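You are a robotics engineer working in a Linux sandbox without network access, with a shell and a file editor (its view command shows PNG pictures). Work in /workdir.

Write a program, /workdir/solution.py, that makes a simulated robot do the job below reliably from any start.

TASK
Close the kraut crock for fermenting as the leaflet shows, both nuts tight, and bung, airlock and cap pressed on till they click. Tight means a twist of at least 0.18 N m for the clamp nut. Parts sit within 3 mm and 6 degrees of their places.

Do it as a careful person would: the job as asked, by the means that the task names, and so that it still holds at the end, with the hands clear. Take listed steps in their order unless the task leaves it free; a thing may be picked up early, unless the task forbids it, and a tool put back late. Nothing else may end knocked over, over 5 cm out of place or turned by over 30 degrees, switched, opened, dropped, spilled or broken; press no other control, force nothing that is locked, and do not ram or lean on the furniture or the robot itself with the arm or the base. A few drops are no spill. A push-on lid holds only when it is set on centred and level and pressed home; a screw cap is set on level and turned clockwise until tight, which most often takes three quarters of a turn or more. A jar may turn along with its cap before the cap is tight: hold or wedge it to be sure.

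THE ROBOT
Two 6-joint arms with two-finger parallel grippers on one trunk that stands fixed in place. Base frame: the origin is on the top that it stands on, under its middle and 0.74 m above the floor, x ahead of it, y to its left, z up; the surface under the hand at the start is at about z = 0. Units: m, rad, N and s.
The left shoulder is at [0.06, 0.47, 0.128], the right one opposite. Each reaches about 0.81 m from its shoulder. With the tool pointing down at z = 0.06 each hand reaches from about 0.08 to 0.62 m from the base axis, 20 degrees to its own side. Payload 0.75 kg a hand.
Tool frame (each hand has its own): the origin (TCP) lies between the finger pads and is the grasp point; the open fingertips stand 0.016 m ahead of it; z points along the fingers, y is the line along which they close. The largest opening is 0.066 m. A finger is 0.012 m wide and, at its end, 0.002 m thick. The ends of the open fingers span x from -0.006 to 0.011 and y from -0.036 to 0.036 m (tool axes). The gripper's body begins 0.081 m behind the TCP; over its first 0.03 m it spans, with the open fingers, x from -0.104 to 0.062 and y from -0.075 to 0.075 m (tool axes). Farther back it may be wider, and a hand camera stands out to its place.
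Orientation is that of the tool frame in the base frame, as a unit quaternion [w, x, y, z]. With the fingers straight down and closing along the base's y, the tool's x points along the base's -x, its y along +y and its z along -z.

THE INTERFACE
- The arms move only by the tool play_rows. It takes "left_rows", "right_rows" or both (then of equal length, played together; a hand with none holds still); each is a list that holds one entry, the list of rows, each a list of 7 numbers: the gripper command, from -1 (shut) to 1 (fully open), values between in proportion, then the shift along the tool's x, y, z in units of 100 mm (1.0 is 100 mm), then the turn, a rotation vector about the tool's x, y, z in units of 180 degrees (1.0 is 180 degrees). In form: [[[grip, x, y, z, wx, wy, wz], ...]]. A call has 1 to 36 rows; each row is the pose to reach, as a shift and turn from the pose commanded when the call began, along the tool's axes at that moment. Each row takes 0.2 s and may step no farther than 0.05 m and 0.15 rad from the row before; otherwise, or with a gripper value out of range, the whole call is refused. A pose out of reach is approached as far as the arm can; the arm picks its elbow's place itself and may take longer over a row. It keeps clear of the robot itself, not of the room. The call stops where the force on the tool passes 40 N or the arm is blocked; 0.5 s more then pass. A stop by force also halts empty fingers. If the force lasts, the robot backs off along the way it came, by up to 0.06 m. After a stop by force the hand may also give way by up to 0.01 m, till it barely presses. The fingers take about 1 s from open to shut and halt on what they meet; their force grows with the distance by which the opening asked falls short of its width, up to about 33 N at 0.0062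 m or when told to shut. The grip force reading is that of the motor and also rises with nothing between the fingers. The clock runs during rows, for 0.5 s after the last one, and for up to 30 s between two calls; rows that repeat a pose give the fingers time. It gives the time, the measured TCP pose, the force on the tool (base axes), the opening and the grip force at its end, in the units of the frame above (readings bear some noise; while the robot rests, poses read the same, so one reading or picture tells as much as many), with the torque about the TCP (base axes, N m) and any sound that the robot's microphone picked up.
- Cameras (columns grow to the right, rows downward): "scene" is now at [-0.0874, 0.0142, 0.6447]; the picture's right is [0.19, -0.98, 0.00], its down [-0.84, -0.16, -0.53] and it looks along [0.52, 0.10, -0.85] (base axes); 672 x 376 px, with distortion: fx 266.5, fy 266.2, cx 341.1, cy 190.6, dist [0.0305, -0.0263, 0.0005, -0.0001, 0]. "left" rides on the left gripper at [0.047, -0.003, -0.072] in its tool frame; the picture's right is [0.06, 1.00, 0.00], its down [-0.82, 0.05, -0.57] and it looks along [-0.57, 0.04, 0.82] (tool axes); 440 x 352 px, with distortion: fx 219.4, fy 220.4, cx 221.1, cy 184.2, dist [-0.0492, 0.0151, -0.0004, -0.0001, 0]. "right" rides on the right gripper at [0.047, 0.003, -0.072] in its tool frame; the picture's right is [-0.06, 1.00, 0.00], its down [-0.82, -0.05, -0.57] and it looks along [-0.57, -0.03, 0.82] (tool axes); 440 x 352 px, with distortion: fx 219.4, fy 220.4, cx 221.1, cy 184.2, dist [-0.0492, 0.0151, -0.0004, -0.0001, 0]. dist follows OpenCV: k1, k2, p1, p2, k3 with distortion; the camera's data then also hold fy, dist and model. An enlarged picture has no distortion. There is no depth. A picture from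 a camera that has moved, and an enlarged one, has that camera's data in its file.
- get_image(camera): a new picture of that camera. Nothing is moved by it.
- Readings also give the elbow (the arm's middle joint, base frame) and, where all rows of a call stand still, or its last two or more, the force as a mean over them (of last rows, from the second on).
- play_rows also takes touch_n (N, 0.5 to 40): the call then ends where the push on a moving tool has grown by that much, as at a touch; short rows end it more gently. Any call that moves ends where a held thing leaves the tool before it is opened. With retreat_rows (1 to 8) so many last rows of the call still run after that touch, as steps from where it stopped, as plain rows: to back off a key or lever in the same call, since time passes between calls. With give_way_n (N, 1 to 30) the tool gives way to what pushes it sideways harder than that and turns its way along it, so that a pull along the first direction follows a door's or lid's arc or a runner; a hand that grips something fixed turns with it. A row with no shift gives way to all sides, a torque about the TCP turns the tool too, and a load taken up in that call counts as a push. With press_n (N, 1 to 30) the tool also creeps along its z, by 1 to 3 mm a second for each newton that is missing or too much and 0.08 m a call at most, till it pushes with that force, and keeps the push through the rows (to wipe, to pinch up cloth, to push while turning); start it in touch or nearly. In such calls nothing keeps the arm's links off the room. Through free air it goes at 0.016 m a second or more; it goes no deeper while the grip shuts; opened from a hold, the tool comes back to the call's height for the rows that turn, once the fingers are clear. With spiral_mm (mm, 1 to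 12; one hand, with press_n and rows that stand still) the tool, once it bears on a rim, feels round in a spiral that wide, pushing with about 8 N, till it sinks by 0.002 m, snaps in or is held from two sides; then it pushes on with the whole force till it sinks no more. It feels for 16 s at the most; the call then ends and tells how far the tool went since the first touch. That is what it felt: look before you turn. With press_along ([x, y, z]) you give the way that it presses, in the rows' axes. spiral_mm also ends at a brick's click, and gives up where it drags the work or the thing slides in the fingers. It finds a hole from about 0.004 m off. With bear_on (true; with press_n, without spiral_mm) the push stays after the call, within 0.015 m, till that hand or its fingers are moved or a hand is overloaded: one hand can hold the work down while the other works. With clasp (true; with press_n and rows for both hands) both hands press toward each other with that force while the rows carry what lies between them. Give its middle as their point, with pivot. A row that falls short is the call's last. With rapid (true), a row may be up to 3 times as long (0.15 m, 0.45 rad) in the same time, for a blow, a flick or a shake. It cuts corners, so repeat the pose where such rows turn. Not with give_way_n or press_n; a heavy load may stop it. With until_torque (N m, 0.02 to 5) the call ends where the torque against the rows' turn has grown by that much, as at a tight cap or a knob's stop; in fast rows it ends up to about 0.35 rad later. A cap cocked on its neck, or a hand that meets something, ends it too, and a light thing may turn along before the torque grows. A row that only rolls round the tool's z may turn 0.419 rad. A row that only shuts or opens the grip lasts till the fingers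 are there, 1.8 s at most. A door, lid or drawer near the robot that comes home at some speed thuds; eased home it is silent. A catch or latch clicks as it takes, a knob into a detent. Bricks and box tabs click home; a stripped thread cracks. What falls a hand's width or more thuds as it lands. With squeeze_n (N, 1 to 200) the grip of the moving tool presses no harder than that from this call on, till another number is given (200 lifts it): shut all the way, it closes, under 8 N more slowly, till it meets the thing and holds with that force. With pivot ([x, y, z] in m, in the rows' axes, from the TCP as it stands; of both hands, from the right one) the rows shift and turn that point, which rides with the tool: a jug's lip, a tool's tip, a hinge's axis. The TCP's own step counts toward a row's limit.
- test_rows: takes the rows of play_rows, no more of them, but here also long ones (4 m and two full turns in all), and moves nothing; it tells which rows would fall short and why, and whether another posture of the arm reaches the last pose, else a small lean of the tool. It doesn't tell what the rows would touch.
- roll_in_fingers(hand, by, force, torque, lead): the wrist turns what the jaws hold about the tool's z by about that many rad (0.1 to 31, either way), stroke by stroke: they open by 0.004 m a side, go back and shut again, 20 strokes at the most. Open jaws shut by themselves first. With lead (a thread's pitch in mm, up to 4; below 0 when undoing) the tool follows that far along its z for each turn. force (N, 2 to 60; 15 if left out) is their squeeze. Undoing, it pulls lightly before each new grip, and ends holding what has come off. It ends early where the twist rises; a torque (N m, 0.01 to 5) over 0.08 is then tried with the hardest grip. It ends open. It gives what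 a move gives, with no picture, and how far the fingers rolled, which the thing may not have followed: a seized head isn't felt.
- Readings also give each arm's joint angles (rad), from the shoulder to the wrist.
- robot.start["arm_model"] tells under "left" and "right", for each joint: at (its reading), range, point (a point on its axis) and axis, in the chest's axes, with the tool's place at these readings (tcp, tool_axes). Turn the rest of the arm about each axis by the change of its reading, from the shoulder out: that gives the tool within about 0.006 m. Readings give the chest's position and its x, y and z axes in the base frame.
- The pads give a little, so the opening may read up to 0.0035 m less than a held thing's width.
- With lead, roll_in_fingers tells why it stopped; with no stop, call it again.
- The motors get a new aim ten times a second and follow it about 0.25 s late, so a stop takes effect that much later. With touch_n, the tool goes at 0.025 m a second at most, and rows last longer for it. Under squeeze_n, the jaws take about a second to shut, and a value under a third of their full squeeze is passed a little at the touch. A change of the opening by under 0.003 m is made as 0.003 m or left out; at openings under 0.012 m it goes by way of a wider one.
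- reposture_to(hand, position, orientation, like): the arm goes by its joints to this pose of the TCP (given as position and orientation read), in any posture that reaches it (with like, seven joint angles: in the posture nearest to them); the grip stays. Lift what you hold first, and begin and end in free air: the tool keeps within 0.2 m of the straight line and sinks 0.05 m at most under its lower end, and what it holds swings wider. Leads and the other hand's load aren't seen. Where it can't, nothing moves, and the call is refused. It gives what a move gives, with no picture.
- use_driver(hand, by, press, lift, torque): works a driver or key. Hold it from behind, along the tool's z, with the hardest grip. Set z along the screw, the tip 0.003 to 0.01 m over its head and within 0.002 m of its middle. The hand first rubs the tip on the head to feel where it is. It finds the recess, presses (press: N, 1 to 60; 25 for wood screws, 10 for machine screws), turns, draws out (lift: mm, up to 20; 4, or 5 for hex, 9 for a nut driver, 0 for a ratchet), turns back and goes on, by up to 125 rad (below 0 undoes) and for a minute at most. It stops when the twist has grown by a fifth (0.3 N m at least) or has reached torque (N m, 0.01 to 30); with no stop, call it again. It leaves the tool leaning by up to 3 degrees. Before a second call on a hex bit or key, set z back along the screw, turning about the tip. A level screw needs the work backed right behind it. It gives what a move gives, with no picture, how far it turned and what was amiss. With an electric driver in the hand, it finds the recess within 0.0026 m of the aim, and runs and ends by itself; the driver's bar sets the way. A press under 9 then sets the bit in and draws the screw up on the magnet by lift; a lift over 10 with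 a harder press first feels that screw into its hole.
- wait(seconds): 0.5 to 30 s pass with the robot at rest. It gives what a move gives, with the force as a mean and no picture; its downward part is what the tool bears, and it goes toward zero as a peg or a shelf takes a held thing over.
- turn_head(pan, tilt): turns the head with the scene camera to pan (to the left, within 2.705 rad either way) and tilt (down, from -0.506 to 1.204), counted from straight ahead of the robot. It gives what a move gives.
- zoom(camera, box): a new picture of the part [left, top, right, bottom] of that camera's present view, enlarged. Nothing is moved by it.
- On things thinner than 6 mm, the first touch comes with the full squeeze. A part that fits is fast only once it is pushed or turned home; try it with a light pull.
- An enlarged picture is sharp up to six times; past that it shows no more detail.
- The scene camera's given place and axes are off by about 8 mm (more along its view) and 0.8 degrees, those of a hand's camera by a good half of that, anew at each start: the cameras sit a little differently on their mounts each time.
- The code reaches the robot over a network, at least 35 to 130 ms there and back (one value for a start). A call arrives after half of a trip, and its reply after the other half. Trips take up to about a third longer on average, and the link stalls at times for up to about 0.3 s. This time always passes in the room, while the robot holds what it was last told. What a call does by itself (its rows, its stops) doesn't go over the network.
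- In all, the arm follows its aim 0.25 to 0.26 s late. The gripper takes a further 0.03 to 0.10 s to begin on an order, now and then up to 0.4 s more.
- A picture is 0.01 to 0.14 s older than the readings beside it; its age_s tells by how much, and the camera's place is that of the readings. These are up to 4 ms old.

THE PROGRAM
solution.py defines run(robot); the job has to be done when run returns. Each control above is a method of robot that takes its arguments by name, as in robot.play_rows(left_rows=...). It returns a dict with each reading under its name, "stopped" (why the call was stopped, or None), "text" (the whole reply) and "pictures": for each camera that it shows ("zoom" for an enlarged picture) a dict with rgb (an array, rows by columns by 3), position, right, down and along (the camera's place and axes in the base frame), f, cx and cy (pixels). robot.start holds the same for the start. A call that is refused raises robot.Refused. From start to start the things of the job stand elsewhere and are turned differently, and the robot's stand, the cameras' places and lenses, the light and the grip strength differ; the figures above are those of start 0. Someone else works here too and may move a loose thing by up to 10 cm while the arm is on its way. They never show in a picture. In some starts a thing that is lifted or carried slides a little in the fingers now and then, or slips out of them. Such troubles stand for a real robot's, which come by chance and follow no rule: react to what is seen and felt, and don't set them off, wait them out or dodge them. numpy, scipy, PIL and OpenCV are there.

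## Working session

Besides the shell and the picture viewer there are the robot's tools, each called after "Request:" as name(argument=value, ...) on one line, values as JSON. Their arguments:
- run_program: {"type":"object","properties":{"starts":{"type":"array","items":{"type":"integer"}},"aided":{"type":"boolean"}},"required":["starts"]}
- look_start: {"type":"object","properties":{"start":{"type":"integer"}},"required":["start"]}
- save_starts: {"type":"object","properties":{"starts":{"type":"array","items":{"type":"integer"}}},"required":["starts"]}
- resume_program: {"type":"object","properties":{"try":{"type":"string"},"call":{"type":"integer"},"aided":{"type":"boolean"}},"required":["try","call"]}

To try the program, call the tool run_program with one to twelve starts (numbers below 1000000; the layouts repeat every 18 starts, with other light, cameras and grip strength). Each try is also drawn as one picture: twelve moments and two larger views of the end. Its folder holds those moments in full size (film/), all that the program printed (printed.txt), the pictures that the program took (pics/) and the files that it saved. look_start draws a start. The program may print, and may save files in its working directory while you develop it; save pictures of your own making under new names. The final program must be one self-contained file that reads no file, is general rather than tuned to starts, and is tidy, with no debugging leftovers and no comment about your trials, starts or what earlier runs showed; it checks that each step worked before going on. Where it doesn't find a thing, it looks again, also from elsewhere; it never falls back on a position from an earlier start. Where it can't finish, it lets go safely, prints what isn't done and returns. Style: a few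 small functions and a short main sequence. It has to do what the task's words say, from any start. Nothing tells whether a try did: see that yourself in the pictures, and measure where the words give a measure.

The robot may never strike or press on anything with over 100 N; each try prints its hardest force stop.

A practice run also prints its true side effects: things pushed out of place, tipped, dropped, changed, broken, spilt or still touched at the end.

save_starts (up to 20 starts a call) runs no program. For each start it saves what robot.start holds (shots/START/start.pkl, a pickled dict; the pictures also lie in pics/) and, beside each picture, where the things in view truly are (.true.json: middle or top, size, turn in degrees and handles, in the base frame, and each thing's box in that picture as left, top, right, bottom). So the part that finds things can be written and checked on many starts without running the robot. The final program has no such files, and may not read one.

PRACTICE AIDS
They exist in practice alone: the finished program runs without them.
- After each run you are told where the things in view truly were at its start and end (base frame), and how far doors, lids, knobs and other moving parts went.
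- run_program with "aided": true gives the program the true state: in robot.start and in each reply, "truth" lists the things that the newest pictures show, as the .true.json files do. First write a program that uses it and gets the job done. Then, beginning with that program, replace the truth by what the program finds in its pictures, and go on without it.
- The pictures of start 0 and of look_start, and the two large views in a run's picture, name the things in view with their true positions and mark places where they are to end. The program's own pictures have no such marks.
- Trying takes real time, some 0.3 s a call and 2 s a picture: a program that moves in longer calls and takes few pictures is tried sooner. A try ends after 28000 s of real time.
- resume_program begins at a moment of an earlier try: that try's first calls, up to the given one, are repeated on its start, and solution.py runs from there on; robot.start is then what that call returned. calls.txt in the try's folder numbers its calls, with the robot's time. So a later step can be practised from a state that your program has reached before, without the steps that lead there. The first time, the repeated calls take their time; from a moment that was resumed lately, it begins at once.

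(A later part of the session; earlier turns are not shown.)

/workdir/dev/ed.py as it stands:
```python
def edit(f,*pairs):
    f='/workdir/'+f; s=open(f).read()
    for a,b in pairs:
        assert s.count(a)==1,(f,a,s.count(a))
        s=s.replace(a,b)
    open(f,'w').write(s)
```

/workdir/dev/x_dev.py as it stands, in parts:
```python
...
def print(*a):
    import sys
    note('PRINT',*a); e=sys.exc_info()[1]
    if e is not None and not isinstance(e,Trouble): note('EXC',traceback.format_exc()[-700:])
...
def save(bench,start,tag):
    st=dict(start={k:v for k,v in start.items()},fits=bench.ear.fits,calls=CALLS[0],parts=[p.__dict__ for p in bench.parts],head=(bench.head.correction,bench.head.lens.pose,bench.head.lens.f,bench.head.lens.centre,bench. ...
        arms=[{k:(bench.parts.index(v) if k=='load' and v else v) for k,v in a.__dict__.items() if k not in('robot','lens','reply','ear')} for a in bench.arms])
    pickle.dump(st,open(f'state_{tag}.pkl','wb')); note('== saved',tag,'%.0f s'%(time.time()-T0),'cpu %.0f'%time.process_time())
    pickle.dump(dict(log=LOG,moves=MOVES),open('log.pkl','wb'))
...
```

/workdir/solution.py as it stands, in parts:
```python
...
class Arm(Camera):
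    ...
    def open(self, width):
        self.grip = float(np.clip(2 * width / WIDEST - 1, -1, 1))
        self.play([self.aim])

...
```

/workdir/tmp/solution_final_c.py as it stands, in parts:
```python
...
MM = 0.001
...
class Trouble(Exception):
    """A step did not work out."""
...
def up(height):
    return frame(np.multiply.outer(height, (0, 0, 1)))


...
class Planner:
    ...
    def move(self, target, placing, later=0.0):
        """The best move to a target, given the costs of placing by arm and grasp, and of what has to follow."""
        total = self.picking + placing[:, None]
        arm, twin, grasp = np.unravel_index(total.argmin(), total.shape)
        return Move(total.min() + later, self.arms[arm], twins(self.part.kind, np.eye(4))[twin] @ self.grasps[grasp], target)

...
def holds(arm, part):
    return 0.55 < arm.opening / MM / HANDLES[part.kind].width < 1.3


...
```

```bash
cd /workdir; cat src/i_nuts.py; grep -n "misses" -r src; md5sum solution.py
```

```text
# ---------------------------------------------------------------- the nuts

TURN = 2 * np.pi
FREE_TURNS, ALL_TURNS = 5.9, 6.35
TIGHT, WRIST_DRAG = 0.18, 0.05
NUT_GRIP = up(0.0105)


def reach_nut(bench, nut, seat, wanted):
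    """Takes a hand over the nut. Gives it and the tool poses (nut's frame) of its best clockwise stroke, up to a length."""
    nut.pose = seat.pose @ up(nut.pose[2, 3] - seat.pose[2, 3])
    terrain, leans = Terrain(bench.bodies([nut])), np.arange(-45, 46, 5) * DEG
    pads = PAD * np.where(leans[:, None] == 0, (0, 1, 1), 1)
    tools = ROUND[::-1, None] @ NUT_GRIP @ spin('y', np.pi - leans) @ frame(-pads)
    costs = np.array([reach_costs(arm, nut.pose @ tools, terrain, HANDLES['nut'], 0.02) for arm in bench.arms])
    windows = (np.arange(36)[:, None] + np.arange(wanted // 10 + 1)) % 36
    extra = np.minimum(costs - 3 * leans ** 2, 9)[:, windows]
    lengths = (extra < max(1.2, extra[:, :, :4].max(2).min() + 0.3)).cumprod(2).sum(2)
    if extra[:, :, :4].max(2).min() > 8:
        raise Trouble('no room to turn the nut')
    merits = (lengths - 1) * np.exp(-abs(leans) / 0.35 - 0.3 * extra[:, :, :4].mean(2))
    side, first, lean = np.unravel_index(merits.argmax(), merits.shape)
    arm, stroke = bench.arms[side], tools[windows[first, :lengths[side, first, lean]], lean]
    approach(bench, arm, up(0.02) @ nut.pose @ stroke[0], HANDLES['nut'].opening)
    return arm, stroke


def upright(tool):
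    return tilt(tool) > np.pi - 0.06


def sweep(arm, axis, angle, shift=(0, 0, 0), **options):
    """Turns the hand about an upright axis, with a shift; an upright hand only rolls. Gives the torque then felt."""
    shares = np.linspace(0, 1, int(abs(angle) / 0.17) + 2)
    path = arm.joints_for(frame(np.outer(shares, shift)) @ axis @ spin('z', shares * angle) @ inv(axis) @ arm.tool)
    if upright(arm.tool):
        path = arm.q + np.outer(shares, -angle * np.eye(6)[5])
    done = arm.follow(arm.between([*path, path[-1], path[-1]], 1.1), free=False, **options)
    return -arm.forward(arm.q)[:3, 2] @ arm.reply[arm.side + '_moment'] if done else np.inf


def find_nut(bench, arm, nut, seat):
    """Measures how high the nut stands over its seat at the foot of the stud (mm)."""
    pose, seated = sight(bench, arm, nut, seat)
    aside, above, turned = misfit(nut, pose, seated)
    if aside > 2.5 or turned > 10:
        if above > -1.5 and nut.pose[2, 3] > seated[2, 3] - 1.5 * MM:
            nut.pose, nut.fitted, nut.turns = pose, False, 0
            raise Trouble('the nut is not on its stud')
        above = (nut.pose[2, 3] - seated[2, 3]) / MM
    nut.pose = seated @ up(above * MM)
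    return (nut.pose[2, 3] - LID_TOP) / MM


def turn_nut(arm, nut, stroke, angles, home, **options):
    """Grips the nut, turns it clockwise by one angle after another, and lets go. Gives the torques felt.

    The hand draws toward the nut's home meanwhile, so that many strokes don't walk the crock across the table.
    """
    start = nut.pose @ stroke[0]
    arm.settle(start, 0.6, (inv(stroke[0]) @ NUT_GRIP)[:3, 3])
    arm.close(200)
    if not holds(arm, nut):
        raise Trouble('missed the nut')
    back = np.clip(0.35 * (home - nut.middle)[:2], -0.006, 0.006) / len(angles)
    torques = [sweep(arm, nut.pose, -angle, (*back, -angle / TURN * MM), **options) for angle in angles]
    turn = inv(nut.pose) @ arm.tool @ inv(start) @ nut.pose
    angle = (0.3 - np.arctan2(turn[1, 0], turn[0, 0])) % TURN - 0.3
    nut.turns += max(angle, 0.1) / TURN
    arm.relax()
    arm.open(HANDLES['nut'].opening * MM)
    arm.line(up(0.004 if upright(start) else 0.01) @ arm.tool)
    if np.isinf(torques).any():
        arm.anchor(arm.aim)
    sweep(arm, nut.pose, angle)
    return torques


def run_down(bench, nut, seat, spare):
    """Sets a nut on its stud and turns it down to some spare turns short of the lid, which so stays level."""
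    if not nut.fitted:
        set_in(bench, nut, seat)
    arm, stroke = reach_nut(bench, nut, seat, 310)
    home, longest = nut.middle, (len(stroke) - 1) * 10 * DEG
    for _ in range(90):
        left = max(FREE_TURNS - nut.turns, find_nut(bench, arm, nut, seat) - 2.2) - spare
        if left < 0.03 or nut.turns > 10:
            break
        turn_nut(arm, nut, stroke, [min(left * TURN, longest)], home, until_torque=0.3)
    arm.line(up(0.02) @ arm.tool)
    if left > 0.5:
        nut.turns = 3
        raise Trouble('the nut does not go down')


def tighten(bench, nut, seat):
    """Gives a nut short twists, more than its thread can take, until it has held out against several of them.

    A leaning wrist feels only part of the twist, and less surely.
    """
    arm, stroke = reach_nut(bench, nut, seat, 30)
    home, lean, held_out = nut.middle, np.pi - tilt(stroke[0]), 0
    for _ in range(30):
        find_nut(bench, arm, nut, seat)
        held_out += max(turn_nut(arm, nut, stroke, [8 * DEG] * 2, home)) > (TIGHT + WRIST_DRAG) * np.cos(lean) ** 2
        if held_out >= 3 + lean // (12 * DEG) and nut.turns > ALL_TURNS:
            break
    arm.line(up(0.02) @ arm.tool)
    if held_out < 3:
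        raise Trouble('the nut does not get tight')


src/d_parts.py:32:    misses: int = 0
src/g_handling.py:80:    goal = up(-1.5 * MM * min(part.misses, 2)) @ part.pose @ move.grasp
src/g_handling.py:86:    if abs(arm.opening / MM - handle.width) > 2 + part.misses / 2:
src/g_handling.py:87:        part.misses += 1
src/g_handling.py:91:    part.pose, part.not_at, part.misses, arm.load = None, (), 0, part
c168a968bc4ed018ede7eb4fcba8172d  solution.py
```

```bash
cd /workdir; d=$(ls -d */058*234* 058*/*234* tries/058*/*234* 2>/dev/null | head -3); echo $d; f=$(find . -path '*058*' -path '*234*' -name printed.txt | head -1); echo $f; cat $f | cut -c1-160 | head -60; sed -n 60,100p src/g_handling.py; grep -n "def holds" -A8 -r src; grep -n "def calibrate_mount" -A32 -r src | cut -d: -f2- | cut -c1-170; grep -n "calibrate_mount" -r src; grep -n "'nut'" src/d_parts.py
```

```text
runs/058_start234
./runs/058_start234/printed.txt
trying again: missed the seal
trying again: the arm was held up: stopped in row 3 (left hand): the held thing left the tool; the commanded pose is now the measured one
trying again: missed the seal
trying again: missed the seal
trying again: the arm was held up: stopped in row 14 (left hand): the held thing left the tool; the commanded pose is now the measured one
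trying again: missed the nut
trying again: the arm was held up: stopped in row 9 (left hand): the held thing left the tool; the commanded pose is now the measured one
trying again: missed the nut
trying again: the arm was held up: stopped in row 3 (left hand): the held thing left the tool; the commanded pose is now the measured one
trying again: the arm was held up: stopped in row 1 (left hand): the held thing left the tool; the commanded pose is now the measured one
trying again: the arm was held up: stopped in row 5 (left hand): the held thing left the tool; the commanded pose is now the measured one
trying again: missed the nut
trying again: the nut is not on its stud
trying again: missed the nut
trying again: missed the nut
trying again: missed the nut
not done: start the first nut, run the second nut down, run the first nut down, tighten the first nut, tighten the second nut, check the first nut, press the bu
    sigma = spread([10, 10, 2], [0.5, 0.5, 5] if on_table else [3, 3, 5])
    pose, quality = locate(picture, part, [[expected]], 0.012, sigma)
    if quality < 0.75:
        other, rival = locate(picture, part, part.rests(part.middle) if on_table else [askew(expected)], 0.018, sigma)
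        pose, quality = (other, rival) if rival > quality + 0.1 else (pose, quality)
    if quality < (FAINT.get(part.kind, part.least_quality) if on_table else 0.4):
        part.forget()
        bench.spot(arm, [part])
        raise Trouble(f'the {part.kind} is not where it was')
    part.pose = nearest_twin(part.kind, pose, expected)
    return misfit(part, pose, expected)[2] < 15


def pick(bench, part, move):
    """Lifts a part, unless a close look calls for another plan. Tells which."""
    arm, handle = move.arm, HANDLES[part.kind]
    approach(bench, arm, up(HOVER) @ part.pose @ move.grasp, CLEAR_VIEW if part.sunk else handle.opening)
    if not confirm(bench, arm, part):
        return False
    arm.open(handle.opening * MM)
    goal = up(-1.5 * MM * min(part.misses, 2)) @ part.pose @ move.grasp
    arm.line(up(0.025) @ goal)
    arm.line(up(0.005) @ goal)
    arm.come_down(goal, 1.0)
    arm.relax([SHOULDER])
    arm.close(handle.force)
    if abs(arm.opening / MM - handle.width) > 2 + part.misses / 2:
        part.misses += 1
        raise Trouble(f'missed the {part.kind}')
    aside = apply(inv(arm.tool) @ goal, PAD)[1]
    part.in_hand, part.planned = frame((0, -aside, 0)) @ inv(arm.tool) @ part.pose, inv(move.grasp)
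    part.pose, part.not_at, part.misses, arm.load = None, (), 0, part
    part.fitted = part.sunk = part.jammed = False
    part.lifts += 1
    arm.line(up(HOVER) @ arm.tool)
    measure_load(arm)
    return True


def carry(bench, arm, target):
    """Takes the held part over the target; gives the index of the pose chosen there."""
src/g_handling.py:10:def holds(arm, part):
src/g_handling.py-11-    return 0.55 < arm.opening / MM / HANDLES[part.kind].width < 1.3
src/g_handling.py-12-
src/g_handling.py-13-
src/g_handling.py-14-def measure_load(arm, picture=None):
src/g_handling.py-15-    """Measures how the held part sits in the fingers."""
src/g_handling.py-16-    part, pads = arm.load, arm.tool @ frame(PAD)
src/g_handling.py-17-    if not holds(arm, part):
src/g_handling.py-18-        raise Trouble(f'the {part.kind} has slipped out')
248:    def calibrate_mount(self):
src/e_arm.py-249-        """Finds how the camera sits, from the fingers' outlines at two openings."""
src/e_arm.py-250-        views = []

src/e_arm.py-252-            self.play([self.aim])
src/e_arm.py-253-            views.append((self.whole(), self.tool, self.opening))
src/e_arm.py-254-        result = fit([view[0] for view in views],
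 [fingers(FINGER_TIPS, tool @ inv(nudge_about(self.mount[:3, 3], x)), opening)
src/e_arm.py-256-                                for _, tool, opening in views], spread(4, 0.4), (14, 10, 6, 4, 2, 2))
] = self.mount_error = result.x
src/e_arm.py-258-

src/e_arm.py-260-        """Adds where the landmarks show the camera to be, and solves for the joints' offsets anew."""

src/e_arm.py-262-            return [(shape, picture.pose @ inv(picture.pose @ nudge(x)) @ pose) for shape, pose in landmarks]
src/e_arm.py-263-
src/e_arm.py-264-        rolls = np.outer(np.arange(-8, 9, 2) * DEG, np.eye(6)[5])
src/e_arm.py-265-        best, (du, dv) = search(picture, [seen_from(x) for x in rolls], 42 if len(self.sightings) < 3 else 14)
src/e_arm.py-266-        start = rolls[best] + np.array([0, 0, 0, dv, -du, 0]) * 0.85 / picture.f
 [seen_from(x)], spread(15, 4), (12, 10, 8, 5, 3, 2, 2), start)

src/e_arm.py-269-            return
src/e_arm.py-270-        weights = np.linalg.cholesky(inv(9 * result.covariance + np.diag(spread(0.7, 0.2) ** 2))).T
src/e_arm.py-271-        self.sightings.append((self.q, inv(picture.pose @ nudge(result.x)), weights))
src/e_arm.py-272-        qs, measured, weights = map(np.array, zip(*self.sightings))
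src/e_arm.py-273-        prior, sigma = np.r_[np.zeros(12), self.mount_error], np.r_[[2 * DEG] * 6, spread([10, 10, 2], [0.3, 0.3, 1]), spread(1, 0.3)]
src/e_arm.py-274-

src/e_arm.py-276-            seen = weights @ twist(measured @ self.camera_at(qs, errors))[..., None]
src/e_arm.py-277-            return np.r_[seen.ravel(), (errors - prior) / sigma]
src/e_arm.py-278-
src/e_arm.py-279-        self.errors = least_squares(misfit, self.errors, x_scale=sigma, loss='soft_l1', f_scale=2).x
src/e_arm.py-280-
src/e_arm.py:248:    def calibrate_mount(self):
src/z_main.py:29:        arm.calibrate_mount()
8:    'nut': (-0.42, 0.42, -0.45, 0.27, 0.25, 0.60), 'bung': (0.13, -0.07, -0.95, 0.16, 0.16, 0.50),
17:LYING = {'cup': 16.5, 'bell': 10.75, 'nut': 13.95, 'bung': 13.3}
```

```bash
cd /workdir; grep -l "missed the nut" runs/05[568]*/printed.txt; python3 - <<'E'
import sys
sys.path.insert(0,'dev')
from ed import edit
edit('src/i_nuts.py',
 ("""    start = nut.pose @ stroke[0]
    arm.settle""","""    start = deeper(nut) @ nut.pose @ stroke[0]
    arm.settle"""),
 ("""    if not holds(arm, nut):
        raise Trouble('missed the nut')""","""    if not holds(arm, nut):
        nut.misses += 1
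        raise Trouble('missed the nut')"""))
edit('src/g_handling.py',
 ("""    goal = up(-1.5 * MM * min(part.misses, 2)) @ part.pose @ move.grasp""","""    goal = deeper(part) @ part.pose @ move.grasp"""),
 ("""def measure_load(arm, picture=None):""",'''def deeper(part):
    """How much lower to grip a part that the fingers have missed."""
    return up(-1.5 * MM * min(part.misses, 2))


def measure_load(arm, picture=None):'''))
E
python3 build.py; python3 -c "import solution; print(solution.run, solution.deeper)"; diff tmp/solution_final_c.py solution.py; cp solution.py tmp/solution_final_d.py; md5sum solution.py; grep -n -i "truth\|open(\"\|open('\|debug\|pickle" solution.py | head
```

```text
runs/058_start234/printed.txt
<function run at 0x7f40d0699620> <function deeper at 0x7f40d0697420>
1265a1266,1270
> def deeper(part):
>     """How much lower to grip a part that the fingers have missed."""
>     return up(-1.5 * MM * min(part.misses, 2))
> 
> 
1332c1337
<     goal = up(-1.5 * MM * min(part.misses, 2)) @ part.pose @ move.grasp
---
>     goal = deeper(part) @ part.pose @ move.grasp
1782c1787
<     start = nut.pose @ stroke[0]
---
>     start = deeper(nut) @ nut.pose @ stroke[0]
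1785a1791
>         nut.misses += 1
7d925fa2e5f01002a2dc1d5bc7687b3b  solution.py
```

Request:
run_program(starts=[238,239,240,241,242,243,244,245,246,247])

```text
start 238: the program ran to its end; ended at 3020 s after 1724 calls; force stops 0; side effects: none; picture: runs/059_start238/film.png
truly, at the start (base frame, m): kraut crock middle [0.329, 0.05, 0.075], turned 158.0 degrees; pressing grid middle [0.234, 0.246, 0.019], turned 35.0 degrees; weight stone middle [0.454, 0.256, 0.016], turned 120.0 degrees; weight stone middle [0.502, 0.06, 0.016], turned -87.0 degrees; rubber seal middle [0.273, 0.46, 0.004], turned 23.0 degrees; crock lid middle [0.431, -0.269, 0.013], turned -85.0 degrees; airlock bell middle [0.505, -0.039, 0.015], turned -140.0 degrees; clamp nut middle [0.126, -0.105, 0.008], turned -167.0 degrees; clamp nut middle [0.139, -0.169, 0.008], turned -48.0 degrees; rubber bung middle [0.403, -0.085, 0.012], turned -113.0 degrees; airlock cup middle [0.23, -0.425, 0.017], turned 87.0 degrees; dust cap middle [0.198, -0.296, 0.006], turned -91.0 degrees; airlock holder middle [0.235, -0.17, 0.012], turned -90.0 degrees; kraut crock leaflet middle [0.644, 0.0, 0.133], turned -90.0 degrees
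truly, at the end (base frame, m): kraut crock middle [0.331, 0.052, 0.075], turned 157.0 degrees; pressing grid middle [0.332, 0.051, 0.094], turned 91.0 degrees; weight stone middle [0.32, 0.024, 0.094], turned 157.0 degrees; weight stone middle [0.343, 0.079, 0.094], turned -23.0 degrees; rubber seal middle [0.332, 0.052, 0.119], turned -36.0 degrees; crock lid middle [0.332, 0.051, 0.136], turned 157.0 degrees; airlock bell middle [0.332, 0.051, 0.183], turned 9.0 degrees; clamp nut middle [0.405, 0.021, 0.142], turned 112.0 degrees; clamp nut middle [0.258, 0.084, 0.142], turned -118.0 degrees; rubber bung middle [0.332, 0.051, 0.148], turned -52.0 degrees; airlock cup middle [0.332, 0.051, 0.173], turned -89.0 degrees; dust cap middle [0.332, 0.051, 0.2], turned -118.0 degrees; airlock holder middle [0.235, -0.17, 0.012], turned -90.0 degrees
trying again: the arm was held up: stopped in row 6 (right hand): the held thing left the tool; the commanded pose is now the measured one
trying again: the lid does not sit right
the crock is closed

start 239: the program ran to its end; ended at 3862 s after 2120 calls; force stops 0; side effects: none; picture: runs/059_start239/film.png
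truly, at the start (base frame, m): kraut crock middle [0.448, -0.029, 0.075], turned -152.0 degrees; pressing grid middle [0.196, 0.306, 0.019], turned -97.0 degrees; weight stone middle [0.247, 0.157, 0.016], turned 174.0 degrees; weight stone middle [0.511, 0.144, 0.016], turned -24.0 degrees; rubber seal middle [0.509, 0.304, 0.004], turned -89.0 degrees; crock lid middle [0.463, -0.34, 0.013], turned 81.0 degrees; airlock bell middle [0.23, -0.459, 0.015], turned -45.0 degrees; clamp nut middle [0.288, -0.129, 0.008], turned 90.0 degrees; clamp nut middle [0.274, -0.049, 0.008], turned -69.0 degrees; rubber bung middle [0.208, -0.235, 0.012], turned -151.0 degrees; airlock cup middle [0.363, -0.183, 0.017], turned 113.0 degrees; dust cap middle [0.142, -0.296, 0.006], turned 150.0 degrees; airlock holder middle [0.285, -0.22, 0.012], turned -90.0 degrees
truly, at the end (base frame, m): kraut crock middle [0.459, -0.013, 0.075], turned -153.0 degrees; weight stone middle [0.447, 0.014, 0.094], turned 27.0 degrees; rubber seal middle [0.459, -0.012, 0.119], turned 174.0 degrees; crock lid middle [0.459, -0.011, 0.136], turned -153.0 degrees; airlock bell middle [0.459, -0.011, 0.183], turned -137.0 degrees; clamp nut middle [0.53, 0.024, 0.142], turned 26.0 degrees; clamp nut middle [0.387, -0.049, 0.142], turned -97.0 degrees; rubber bung middle [0.459, -0.011, 0.149], turned 96.0 degrees; airlock cup middle [0.459, -0.011, 0.173], turned -92.0 degrees; dust cap middle [0.459, -0.011, 0.2], turned 38.0 degrees; airlock holder middle [0.285, -0.22, 0.012], turned -90.0 degrees
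trying again: the grid is not where it was
the crock is closed

start 240: the program ran to its end; ended at 3775 s after 2043 calls; force stops 1, the hardest at 40 N; side effects: none; picture: runs/059_start240/film.png
truly, at the start (base frame, m): kraut crock middle [0.495, 0.113, 0.075], turned 90.0 degrees; pressing grid middle [0.251, 0.23, 0.019], turned -166.0 degrees; weight stone middle [0.383, 0.315, 0.016], turned -8.0 degrees; weight stone middle [0.365, 0.105, 0.016], turned -76.0 degrees; rubber seal middle [0.323, 0.478, 0.004], turned -128.0 degrees; crock lid middle [0.44, -0.115, 0.013], turned 74.0 degrees; airlock bell middle [0.241, -0.269, 0.015], turned 8.0 degrees; clamp nut middle [0.133, 0.329, 0.008], turned 30.0 degrees; clamp nut middle [0.241, 0.018, 0.008], turned 84.0 degrees; rubber bung middle [0.265, 0.114, 0.012], turned 125.0 degrees; airlock cup middle [0.154, -0.162, 0.017], turned -79.0 degrees; dust cap middle [0.371, -0.385, 0.006], turned -32.0 degrees; airlock holder middle [0.285, -0.12, 0.012], turned -90.0 degrees; kraut crock leaflet middle [0.692, 0.051, 0.133], turned -90.0 degrees
truly, at the end (base frame, m): kraut crock middle [0.484, 0.108, 0.075], turned 91.0 degrees; pressing grid middle [0.485, 0.107, 0.094], turned -176.0 degrees; weight stone middle [0.513, 0.109, 0.094], turned -90.0 degrees; weight stone middle [0.455, 0.108, 0.094], turned 90.0 degrees; rubber seal middle [0.485, 0.108, 0.119], turned -115.0 degrees; crock lid middle [0.484, 0.107, 0.136], turned 91.0 degrees; airlock bell middle [0.484, 0.108, 0.183], turned -41.0 degrees; clamp nut middle [0.485, 0.028, 0.142], turned -176.0 degrees; clamp nut middle [0.483, 0.188, 0.142], turned -153.0 degrees; rubber bung middle [0.484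, 0.107, 0.149], turned 124.0 degrees; airlock cup middle [0.484, 0.107, 0.173], turned 79.0 degrees; dust cap middle [0.484, 0.107, 0.2], turned 40.0 degrees; airlock holder middle [0.285, -0.12, 0.012], turned -90.0 degrees
trying again: the bell is not where it was
the crock is closed

start 241: the program ran to its end; ended at 2988 s after 1701 calls; force stops 1, the hardest at 40 N; side effects: none; picture: runs/059_start241/film.png
truly, at the start (base frame, m): kraut crock middle [0.372, 0.152, 0.075], turned -1.0 degrees; pressing grid middle [0.184, 0.326, 0.019], turned -66.0 degrees; weight stone middle [0.329, 0.32, 0.016], turned -54.0 degrees; weight stone middle [0.421, 0.366, 0.016], turned 77.0 degrees; rubber seal middle [0.303, 0.554, 0.004], turned -64.0 degrees; crock lid middle [0.37, -0.151, 0.013], turned -86.0 degrees; airlock bell middle [0.124, -0.326, 0.015], turned 85.0 degrees; clamp nut middle [0.16, 0.029, 0.008], turned -18.0 degrees; clamp nut middle [0.194, 0.158, 0.008], turned -134.0 degrees; rubber bung middle [0.484, -0.12, 0.012], turned -7.0 degrees; airlock cup middle [0.415, 0.023, 0.017], turned -171.0 degrees; dust cap middle [0.149, -0.193, 0.006], turned -138.0 degrees; airlock holder middle [0.235, -0.07, 0.012], turned -90.0 degrees; kraut crock leaflet middle [0.644, 0.1, 0.133], turned -90.0 degrees
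truly, at the end (base frame, m): kraut crock middle [0.373, 0.154, 0.075], turned -2.0 degrees; pressing grid middle [0.374, 0.154, 0.094], turned -68.0 degrees; weight stone middle [0.374, 0.183, 0.094], turned -1.0 degrees; weight stone middle [0.372, 0.124, 0.094], turned 177.0 degrees; rubber seal middle [0.374, 0.154, 0.119], turned -135.0 degrees; crock lid middle [0.374, 0.153, 0.136], turned 178.0 degrees; airlock bell middle [0.375, 0.152, 0.183], turned -57.0 degrees; clamp nut middle [0.293, 0.157, 0.142], turned -102.0 degrees; clamp nut middle [0.453, 0.151, 0.142], turned 78.0 degrees; rubber bung middle [0.374, 0.153, 0.149], turned -80.0 degrees; airlock cup middle [0.374, 0.153, 0.173], turned 51.0 degrees; dust cap middle [0.374, 0.153, 0.2], turned -110.0 degrees
the crock is closed

start 242: the program ran to its end; ended at 3274 s after 1888 calls; force stops 5, the hardest at 42 N; side effects: none; picture: runs/059_start242/film.png
truly, at the start (base frame, m): kraut crock middle [0.403, -0.073, 0.075], turned -89.0 degrees; pressing grid middle [0.241, 0.071, 0.019], turned -167.0 degrees; weight stone middle [0.432, 0.102, 0.016], turned -75.0 degrees; weight stone middle [0.189, 0.222, 0.016], turned -89.0 degrees; rubber seal middle [0.401, 0.317, 0.004], turned 159.0 degrees; crock lid middle [0.442, -0.393, 0.013], turned -21.0 degrees; airlock bell middle [0.112, -0.185, 0.015], turned -163.0 degrees; clamp nut middle [0.169, -0.279, 0.008], turned 76.0 degrees; clamp nut middle [0.091, -0.28, 0.008], turned -70.0 degrees; rubber bung middle [0.233, -0.149, 0.012], turned -122.0 degrees; airlock cup middle [0.416, -0.221, 0.017], turned 17.0 degrees; dust cap middle [0.176, -0.391, 0.006], turned -115.0 degrees; airlock holder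 middle [0.235, -0.27, 0.012], turned -90.0 degrees; kraut crock leaflet middle [0.62, -0.038, 0.133], turned -92.0 degrees
truly, at the end (base frame, m): kraut crock middle [0.408, -0.075, 0.075], turned -86.0 degrees; pressing grid middle [0.409, -0.075, 0.094], turned 176.0 degrees; weight stone middle [0.379, -0.077, 0.094], turned 94.0 degrees; weight stone middle [0.438, -0.072, 0.094], turned -85.0 degrees; rubber seal middle [0.409, -0.075, 0.119], turned 150.0 degrees; crock lid middle [0.408, -0.074, 0.136], turned 95.0 degrees; airlock bell middle [0.408, -0.073, 0.183], turned 117.0 degrees; clamp nut middle [0.402, 0.005, 0.142], turned 142.0 degrees; clamp nut middle [0.414, -0.155, 0.142], turned -143.0 degrees; rubber bung middle [0.408, -0.074, 0.149], turned -128.0 degrees; airlock cup middle [0.408, -0.074, 0.173], turned 83.0 degrees; dust cap middle [0.408, -0.074, 0.2], turned -115.0 degrees; airlock holder middle [0.235, -0.27, 0.012], turned -90.0 degrees
trying again: the arm was held up: stopped in row 6 (left hand): the held thing left the tool; the commanded pose is now the measured one
the crock is closed

start 243: the program ran to its end; ended at 2768 s after 1590 calls; force stops 0; side effects: none; picture: runs/059_start243/film.png
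truly, at the start (base frame, m): kraut crock middle [0.377, 0.075, 0.075], turned -95.0 degrees; pressing grid middle [0.143, 0.203, 0.019], turned -21.0 degrees; weight stone middle [0.524, 0.157, 0.016], turned 152.0 degrees; weight stone middle [0.516, 0.273, 0.016], turned 169.0 degrees; rubber seal middle [0.478, 0.458, 0.004], turned 78.0 degrees; crock lid middle [0.474, -0.182, 0.013], turned 101.0 degrees; airlock bell middle [0.306, -0.235, 0.015], turned 72.0 degrees; clamp nut middle [0.411, 0.229, 0.008], turned -89.0 degrees; clamp nut middle [0.211, -0.04, 0.008], turned -169.0 degrees; rubber bung middle [0.521, 0.031, 0.012], turned 47.0 degrees; airlock cup middle [0.162, -0.336, 0.017], turned -154.0 degrees; dust cap middle [0.168, -0.162, 0.006], turned -66.0 degrees; airlock holder middle [0.285, -0.12, 0.012], turned -90.0 degrees; kraut crock leaflet middle [0.694, 0.05, 0.133], turned -90.0 degrees
truly, at the end (base frame, m): kraut crock middle [0.377, 0.073, 0.075], turned -96.0 degrees; weight stone middle [0.407, 0.07, 0.094], turned -97.0 degrees; weight stone middle [0.349, 0.077, 0.094], turned 83.0 degrees; rubber seal middle [0.377, 0.073, 0.119], turned 25.0 degrees; crock lid middle [0.377, 0.072, 0.136], turned 84.0 degrees; airlock bell middle [0.377, 0.073, 0.183], turned 114.0 degrees; clamp nut middle [0.385, 0.153, 0.142], turned 130.0 degrees; clamp nut middle [0.368, -0.006, 0.142], turned 75.0 degrees; rubber bung middle [0.377, 0.072, 0.149], turned 79.0 degrees; airlock cup middle [0.377, 0.072, 0.173], turned 64.0 degrees; dust cap middle [0.377, 0.072, 0.2], turned -52.0 degrees; airlock holder middle [0.285, -0.12, 0.012], turned -90.0 degrees
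the crock is closed

start 244: the program ran to its end; ended at 3217 s after 1785 calls; force stops 0; side effects: none; picture: runs/059_start244/film.png
truly, at the start (base frame, m): kraut crock middle [0.411, 0.154, 0.075], turned 131.0 degrees; pressing grid middle [0.097, 0.207, 0.019], turned -172.0 degrees; weight stone middle [0.47, 0.336, 0.016], turned -143.0 degrees; weight stone middle [0.343, 0.362, 0.016], turned -1.0 degrees; rubber seal middle [0.36, 0.501, 0.004], turned -28.0 degrees; crock lid middle [0.42, -0.137, 0.013], turned -91.0 degrees; airlock bell middle [0.158, -0.359, 0.015], turned 20.0 degrees; clamp nut middle [0.294, -0.119, 0.008], turned -104.0 degrees; clamp nut middle [0.21, 0.124, 0.008], turned 40.0 degrees; rubber bung middle [0.142, -0.063, 0.012], turned 4.0 degrees; airlock cup middle [0.093, -0.141, 0.017], turned 135.0 degrees; dust cap middle [0.378, -0.304, 0.006], turned -170.0 degrees; airlock holder middle [0.235, -0.07, 0.012], turned -90.0 degrees; kraut crock leaflet middle [0.652, 0.12, 0.133], turned -90.0 degrees
truly, at the end (base frame, m): kraut crock middle [0.411, 0.153, 0.075], turned 128.0 degrees; weight stone middle [0.388, 0.135, 0.094], turned 127.0 degrees; weight stone middle [0.435, 0.171, 0.094], turned -53.0 degrees; rubber seal middle [0.411, 0.154, 0.119], turned -100.0 degrees; crock lid middle [0.412, 0.152, 0.136], turned 127.0 degrees; airlock bell middle [0.412, 0.152, 0.183], turned 39.0 degrees; clamp nut middle [0.362, 0.217, 0.142], turned 155.0 degrees; clamp nut middle [0.46, 0.09, 0.142], turned -23.0 degrees; rubber bung middle [0.412, 0.152, 0.149], turned 91.0 degrees; airlock cup middle [0.412, 0.152, 0.173], turned 41.0 degrees; dust cap middle [0.412, 0.152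, 0.2], turned -145.0 degrees
trying again: the grid is not where it was
trying again: the seal does not sit right
the crock is closed

start 245: the program ran to its end; ended at 3094 s after 1747 calls; force stops 0; side effects: none; picture: runs/059_start245/film.png
truly, at the start (base frame, m): kraut crock middle [0.358, 0.087, 0.075], turned -86.0 degrees; pressing grid middle [0.499, 0.071, 0.019], turned -180.0 degrees; weight stone middle [0.506, 0.396, 0.016], turned 79.0 degrees; weight stone middle [0.526, 0.25, 0.016], turned 139.0 degrees; rubber seal middle [0.301, 0.437, 0.004], turned 153.0 degrees; crock lid middle [0.475, -0.26, 0.013], turned -9.0 degrees; airlock bell middle [0.202, -0.201, 0.015], turned 110.0 degrees; clamp nut middle [0.348, -0.056, 0.008], turned 121.0 degrees; clamp nut middle [0.244, 0.263, 0.008], turned 34.0 degrees; rubber bung middle [0.245, 0.118, 0.012], turned 169.0 degrees; airlock cup middle [0.193, -0.387, 0.017], turned 31.0 degrees; dust cap middle [0.093, -0.167, 0.006], turned 165.0 degrees; airlock holder middle [0.285, -0.12, 0.012], turned -90.0 degrees
truly, at the end (base frame, m): kraut crock middle [0.352, 0.087, 0.075], turned -88.0 degrees; pressing grid middle [0.352, 0.087, 0.094], turned 72.0 degrees; weight stone middle [0.323, 0.085, 0.094], turned 91.0 degrees; weight stone middle [0.38, 0.087, 0.094], turned -88.0 degrees; rubber seal middle [0.353, 0.087, 0.119], turned 95.0 degrees; crock lid middle [0.353, 0.086, 0.136], turned -88.0 degrees; airlock bell middle [0.352, 0.086, 0.183], turned 110.0 degrees; clamp nut middle [0.35, 0.167, 0.142], turned 47.0 degrees; clamp nut middle [0.354, 0.007, 0.142], turned -109.0 degrees; rubber bung middle [0.353, 0.086, 0.148], turned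 62.0 degrees; airlock cup middle [0.353, 0.086, 0.173], turned -97.0 degrees; dust cap middle [0.353, 0.086, 0.2], turned -154.0 degrees; airlock holder middle [0.285, -0.12, 0.012], turned -90.0 degrees
trying again: the nut is not where it was
the crock is closed

start 246: the program ran to its end; ended at 2692 s after 1590 calls; force stops 0; side effects: none; picture: runs/059_start246/film.png
truly, at the start (base frame, m): kraut crock middle [0.412, 0.138, 0.075], turned -11.0 degrees; pressing grid middle [0.083, 0.199, 0.019], turned -97.0 degrees; weight stone middle [0.49, 0.441, 0.016], turned 92.0 degrees; weight stone middle [0.347, 0.294, 0.016], turned -26.0 degrees; rubber seal middle [0.283, 0.512, 0.004], turned -49.0 degrees; crock lid middle [0.449, -0.096, 0.013], turned -85.0 degrees; airlock bell middle [0.213, 0.045, 0.015], turned -145.0 degrees; clamp nut middle [0.113, 0.055, 0.008], turned -85.0 degrees; clamp nut middle [0.229, 0.325, 0.008], turned 134.0 degrees; rubber bung middle [0.223, -0.246, 0.012], turned -101.0 degrees; airlock cup middle [0.228, -0.146, 0.017], turned 107.0 degrees; dust cap middle [0.331, -0.198, 0.006], turned 116.0 degrees; airlock holder middle [0.285, -0.02, 0.012], turned -90.0 degrees; kraut crock leaflet middle [0.663, 0.152, 0.133], turned -97.0 degrees
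truly, at the end (base frame, m): kraut crock middle [0.415, 0.14, 0.075], turned -12.0 degrees; weight stone middle [0.421, 0.168, 0.094], turned -12.0 degrees; rubber seal middle [0.415, 0.14, 0.119], turned -111.0 degrees; crock lid middle [0.415, 0.14, 0.136], turned -13.0 degrees; airlock bell middle [0.416, 0.139, 0.183], turned -35.0 degrees; clamp nut middle [0.493, 0.123, 0.142], turned -61.0 degrees; clamp nut middle [0.336, 0.158, 0.142], turned 23.0 degrees; rubber bung middle [0.415, 0.14, 0.149], turned -115.0 degrees; airlock cup middle [0.415, 0.14, 0.173], turned 59.0 degrees; dust cap middle [0.415, 0.14, 0.2], turned 113.0 degrees
trying again: the stone is not where it was
the crock is closed

start 247: the program ran to its end; ended at 3027 s after 1705 calls; force stops 0; side effects: none; picture: runs/059_start247/film.png
truly, at the start (base frame, m): kraut crock middle [0.398, 0.043, 0.075], turned -90.0 degrees; pressing grid middle [0.193, 0.149, 0.019], turned -138.0 degrees; weight stone middle [0.484, 0.233, 0.016], turned 121.0 degrees; weight stone middle [0.456, 0.367, 0.016], turned 156.0 degrees; rubber seal middle [0.268, 0.396, 0.004], turned -8.0 degrees; crock lid middle [0.446, -0.178, 0.013], turned 86.0 degrees; airlock bell middle [0.29, -0.281, 0.015], turned 18.0 degrees; clamp nut middle [0.095, -0.01, 0.008], turned -75.0 degrees; rubber bung middle [0.54, 0.059, 0.012], turned 168.0 degrees; airlock cup middle [0.153, -0.155, 0.017], turned 8.0 degrees; dust cap middle [0.208, -0.325, 0.006], turned 140.0 degrees; airlock holder middle [0.285, -0.12, 0.012], turned -90.0 degrees; kraut crock leaflet middle [0.693, 0.006, 0.133], turned -91.0 degrees
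truly, at the end (base frame, m): kraut crock middle [0.399, 0.042, 0.075], turned -93.0 degrees; pressing grid middle [0.4, 0.041, 0.094], turned -111.0 degrees; weight stone middle [0.371, 0.043, 0.094], turned 87.0 degrees; weight stone middle [0.429, 0.039, 0.094], turned -93.0 degrees; rubber seal middle [0.399, 0.042, 0.119], turned 30.0 degrees; crock lid middle [0.399, 0.042, 0.136], turned -93.0 degrees; airlock bell middle [0.4, 0.041, 0.183], turned 64.0 degrees; clamp nut middle [0.395, -0.038, 0.142], turned -42.0 degrees; clamp nut middle [0.404, 0.122, 0.142], turned -83.0 degrees; rubber bung middle [0.399, 0.042, 0.149], turned 145.0 degrees; airlock cup middle [0.399, 0.042, 0.173], turned 61.0 degrees; dust cap middle [0.399, 0.042, 0.2], turned -179.0 degrees; airlock holder middle [0.285, -0.12, 0.012], turned -90.0 degrees
trying again: the cap is not where it was
the crock is closed
```

```bash
cd /workdir; md5sum solution.py tmp/solution_final_d.py; ls runs/059_start239 runs/059_start239/film; python3 - <<'E'
from PIL import Image
import glob
ims=[]
for s in (239,243,244,246):
    im=Image.open(f'runs/059_start{s}/film.png').convert('RGB'); print(im.size)
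    im.thumbnail((1000,1000)); ims.append(im)
w,h=ims[0].size
out=Image.new('RGB',(2*w,2*h))
for i,im in enumerate(ims): out.paste(im,((i%2)*w,(i//2)*h))
out.save('tmp/final_films.png')
E
for s in 238 240 241 242; do echo == $s; grep -n -i "stopped\|force" runs/059_start$s/calls.txt | cut -c1-220 | head -8; done
```

```text
7d925fa2e5f01002a2dc1d5bc7687b3b  solution.py
7d925fa2e5f01002a2dc1d5bc7687b3b  tmp/solution_final_d.py
runs/059_start239:
calls.txt
film
film.png
pics
printed.txt
solution.py

runs/059_start239/film:
00_0s.png
01_82s.png
02_172s.png
03_348s.png
04_663s.png
05_910s.png
06_1387s.png
07_1893s.png
08_2457s.png
09_2871s.png
10_3352s.png
11_3862s.png
(1280, 1000)
(1280, 1000)
(1280, 1000)
(1280, 1000)
== 238
== 240
== 241
== 242
```

View /workdir/tmp/final_films.png

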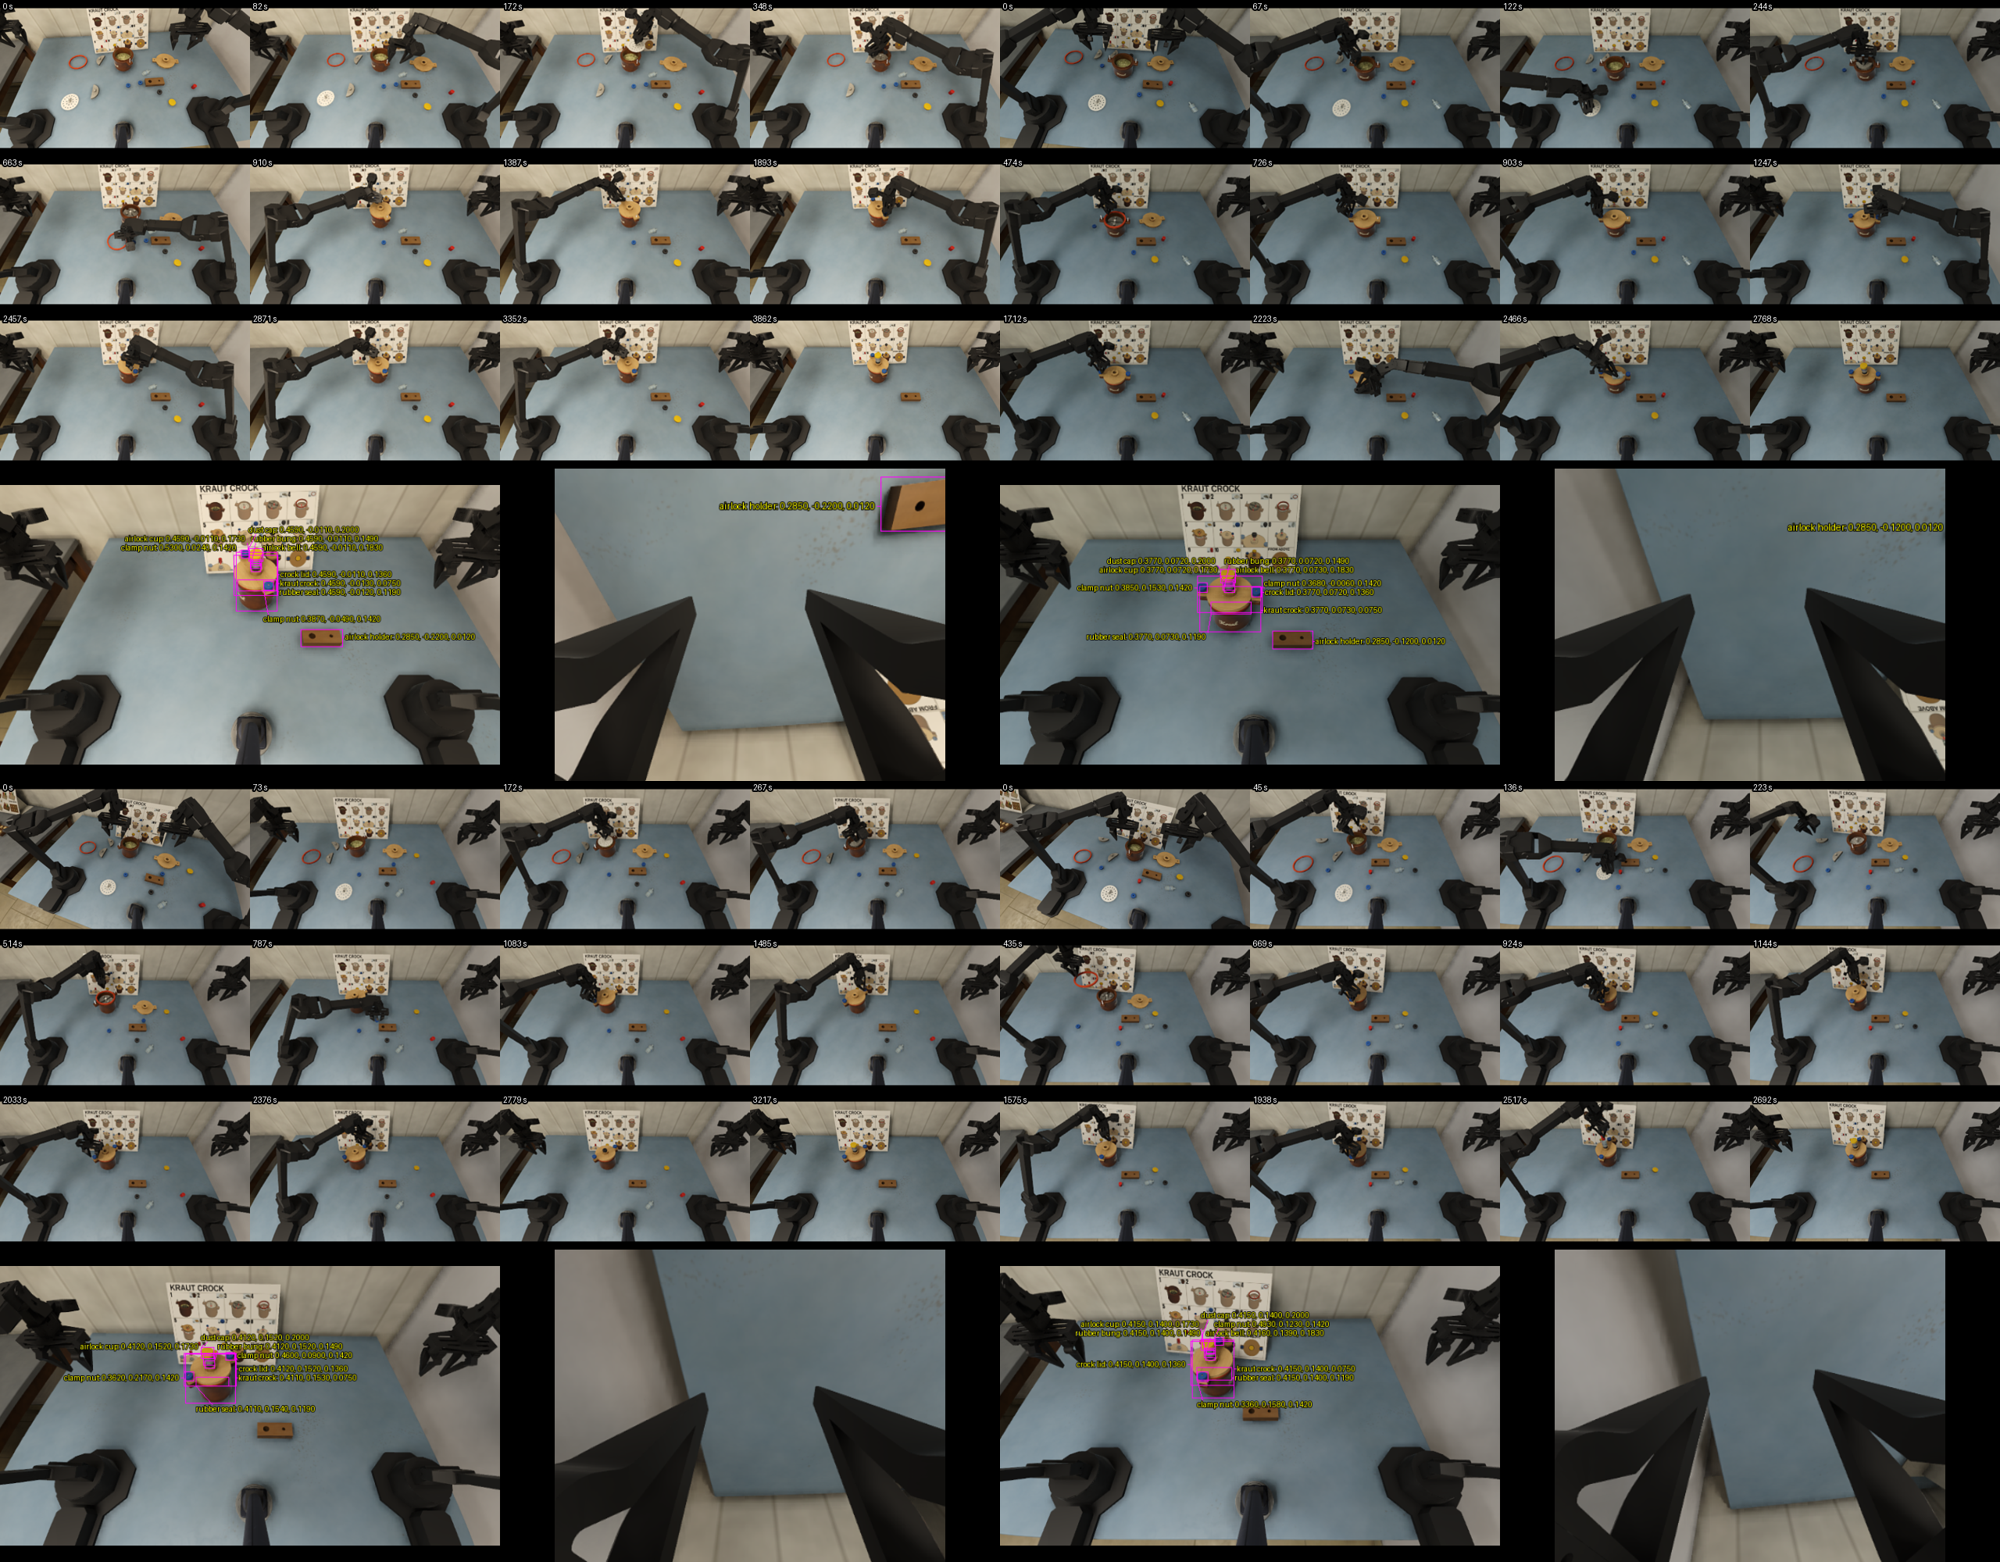

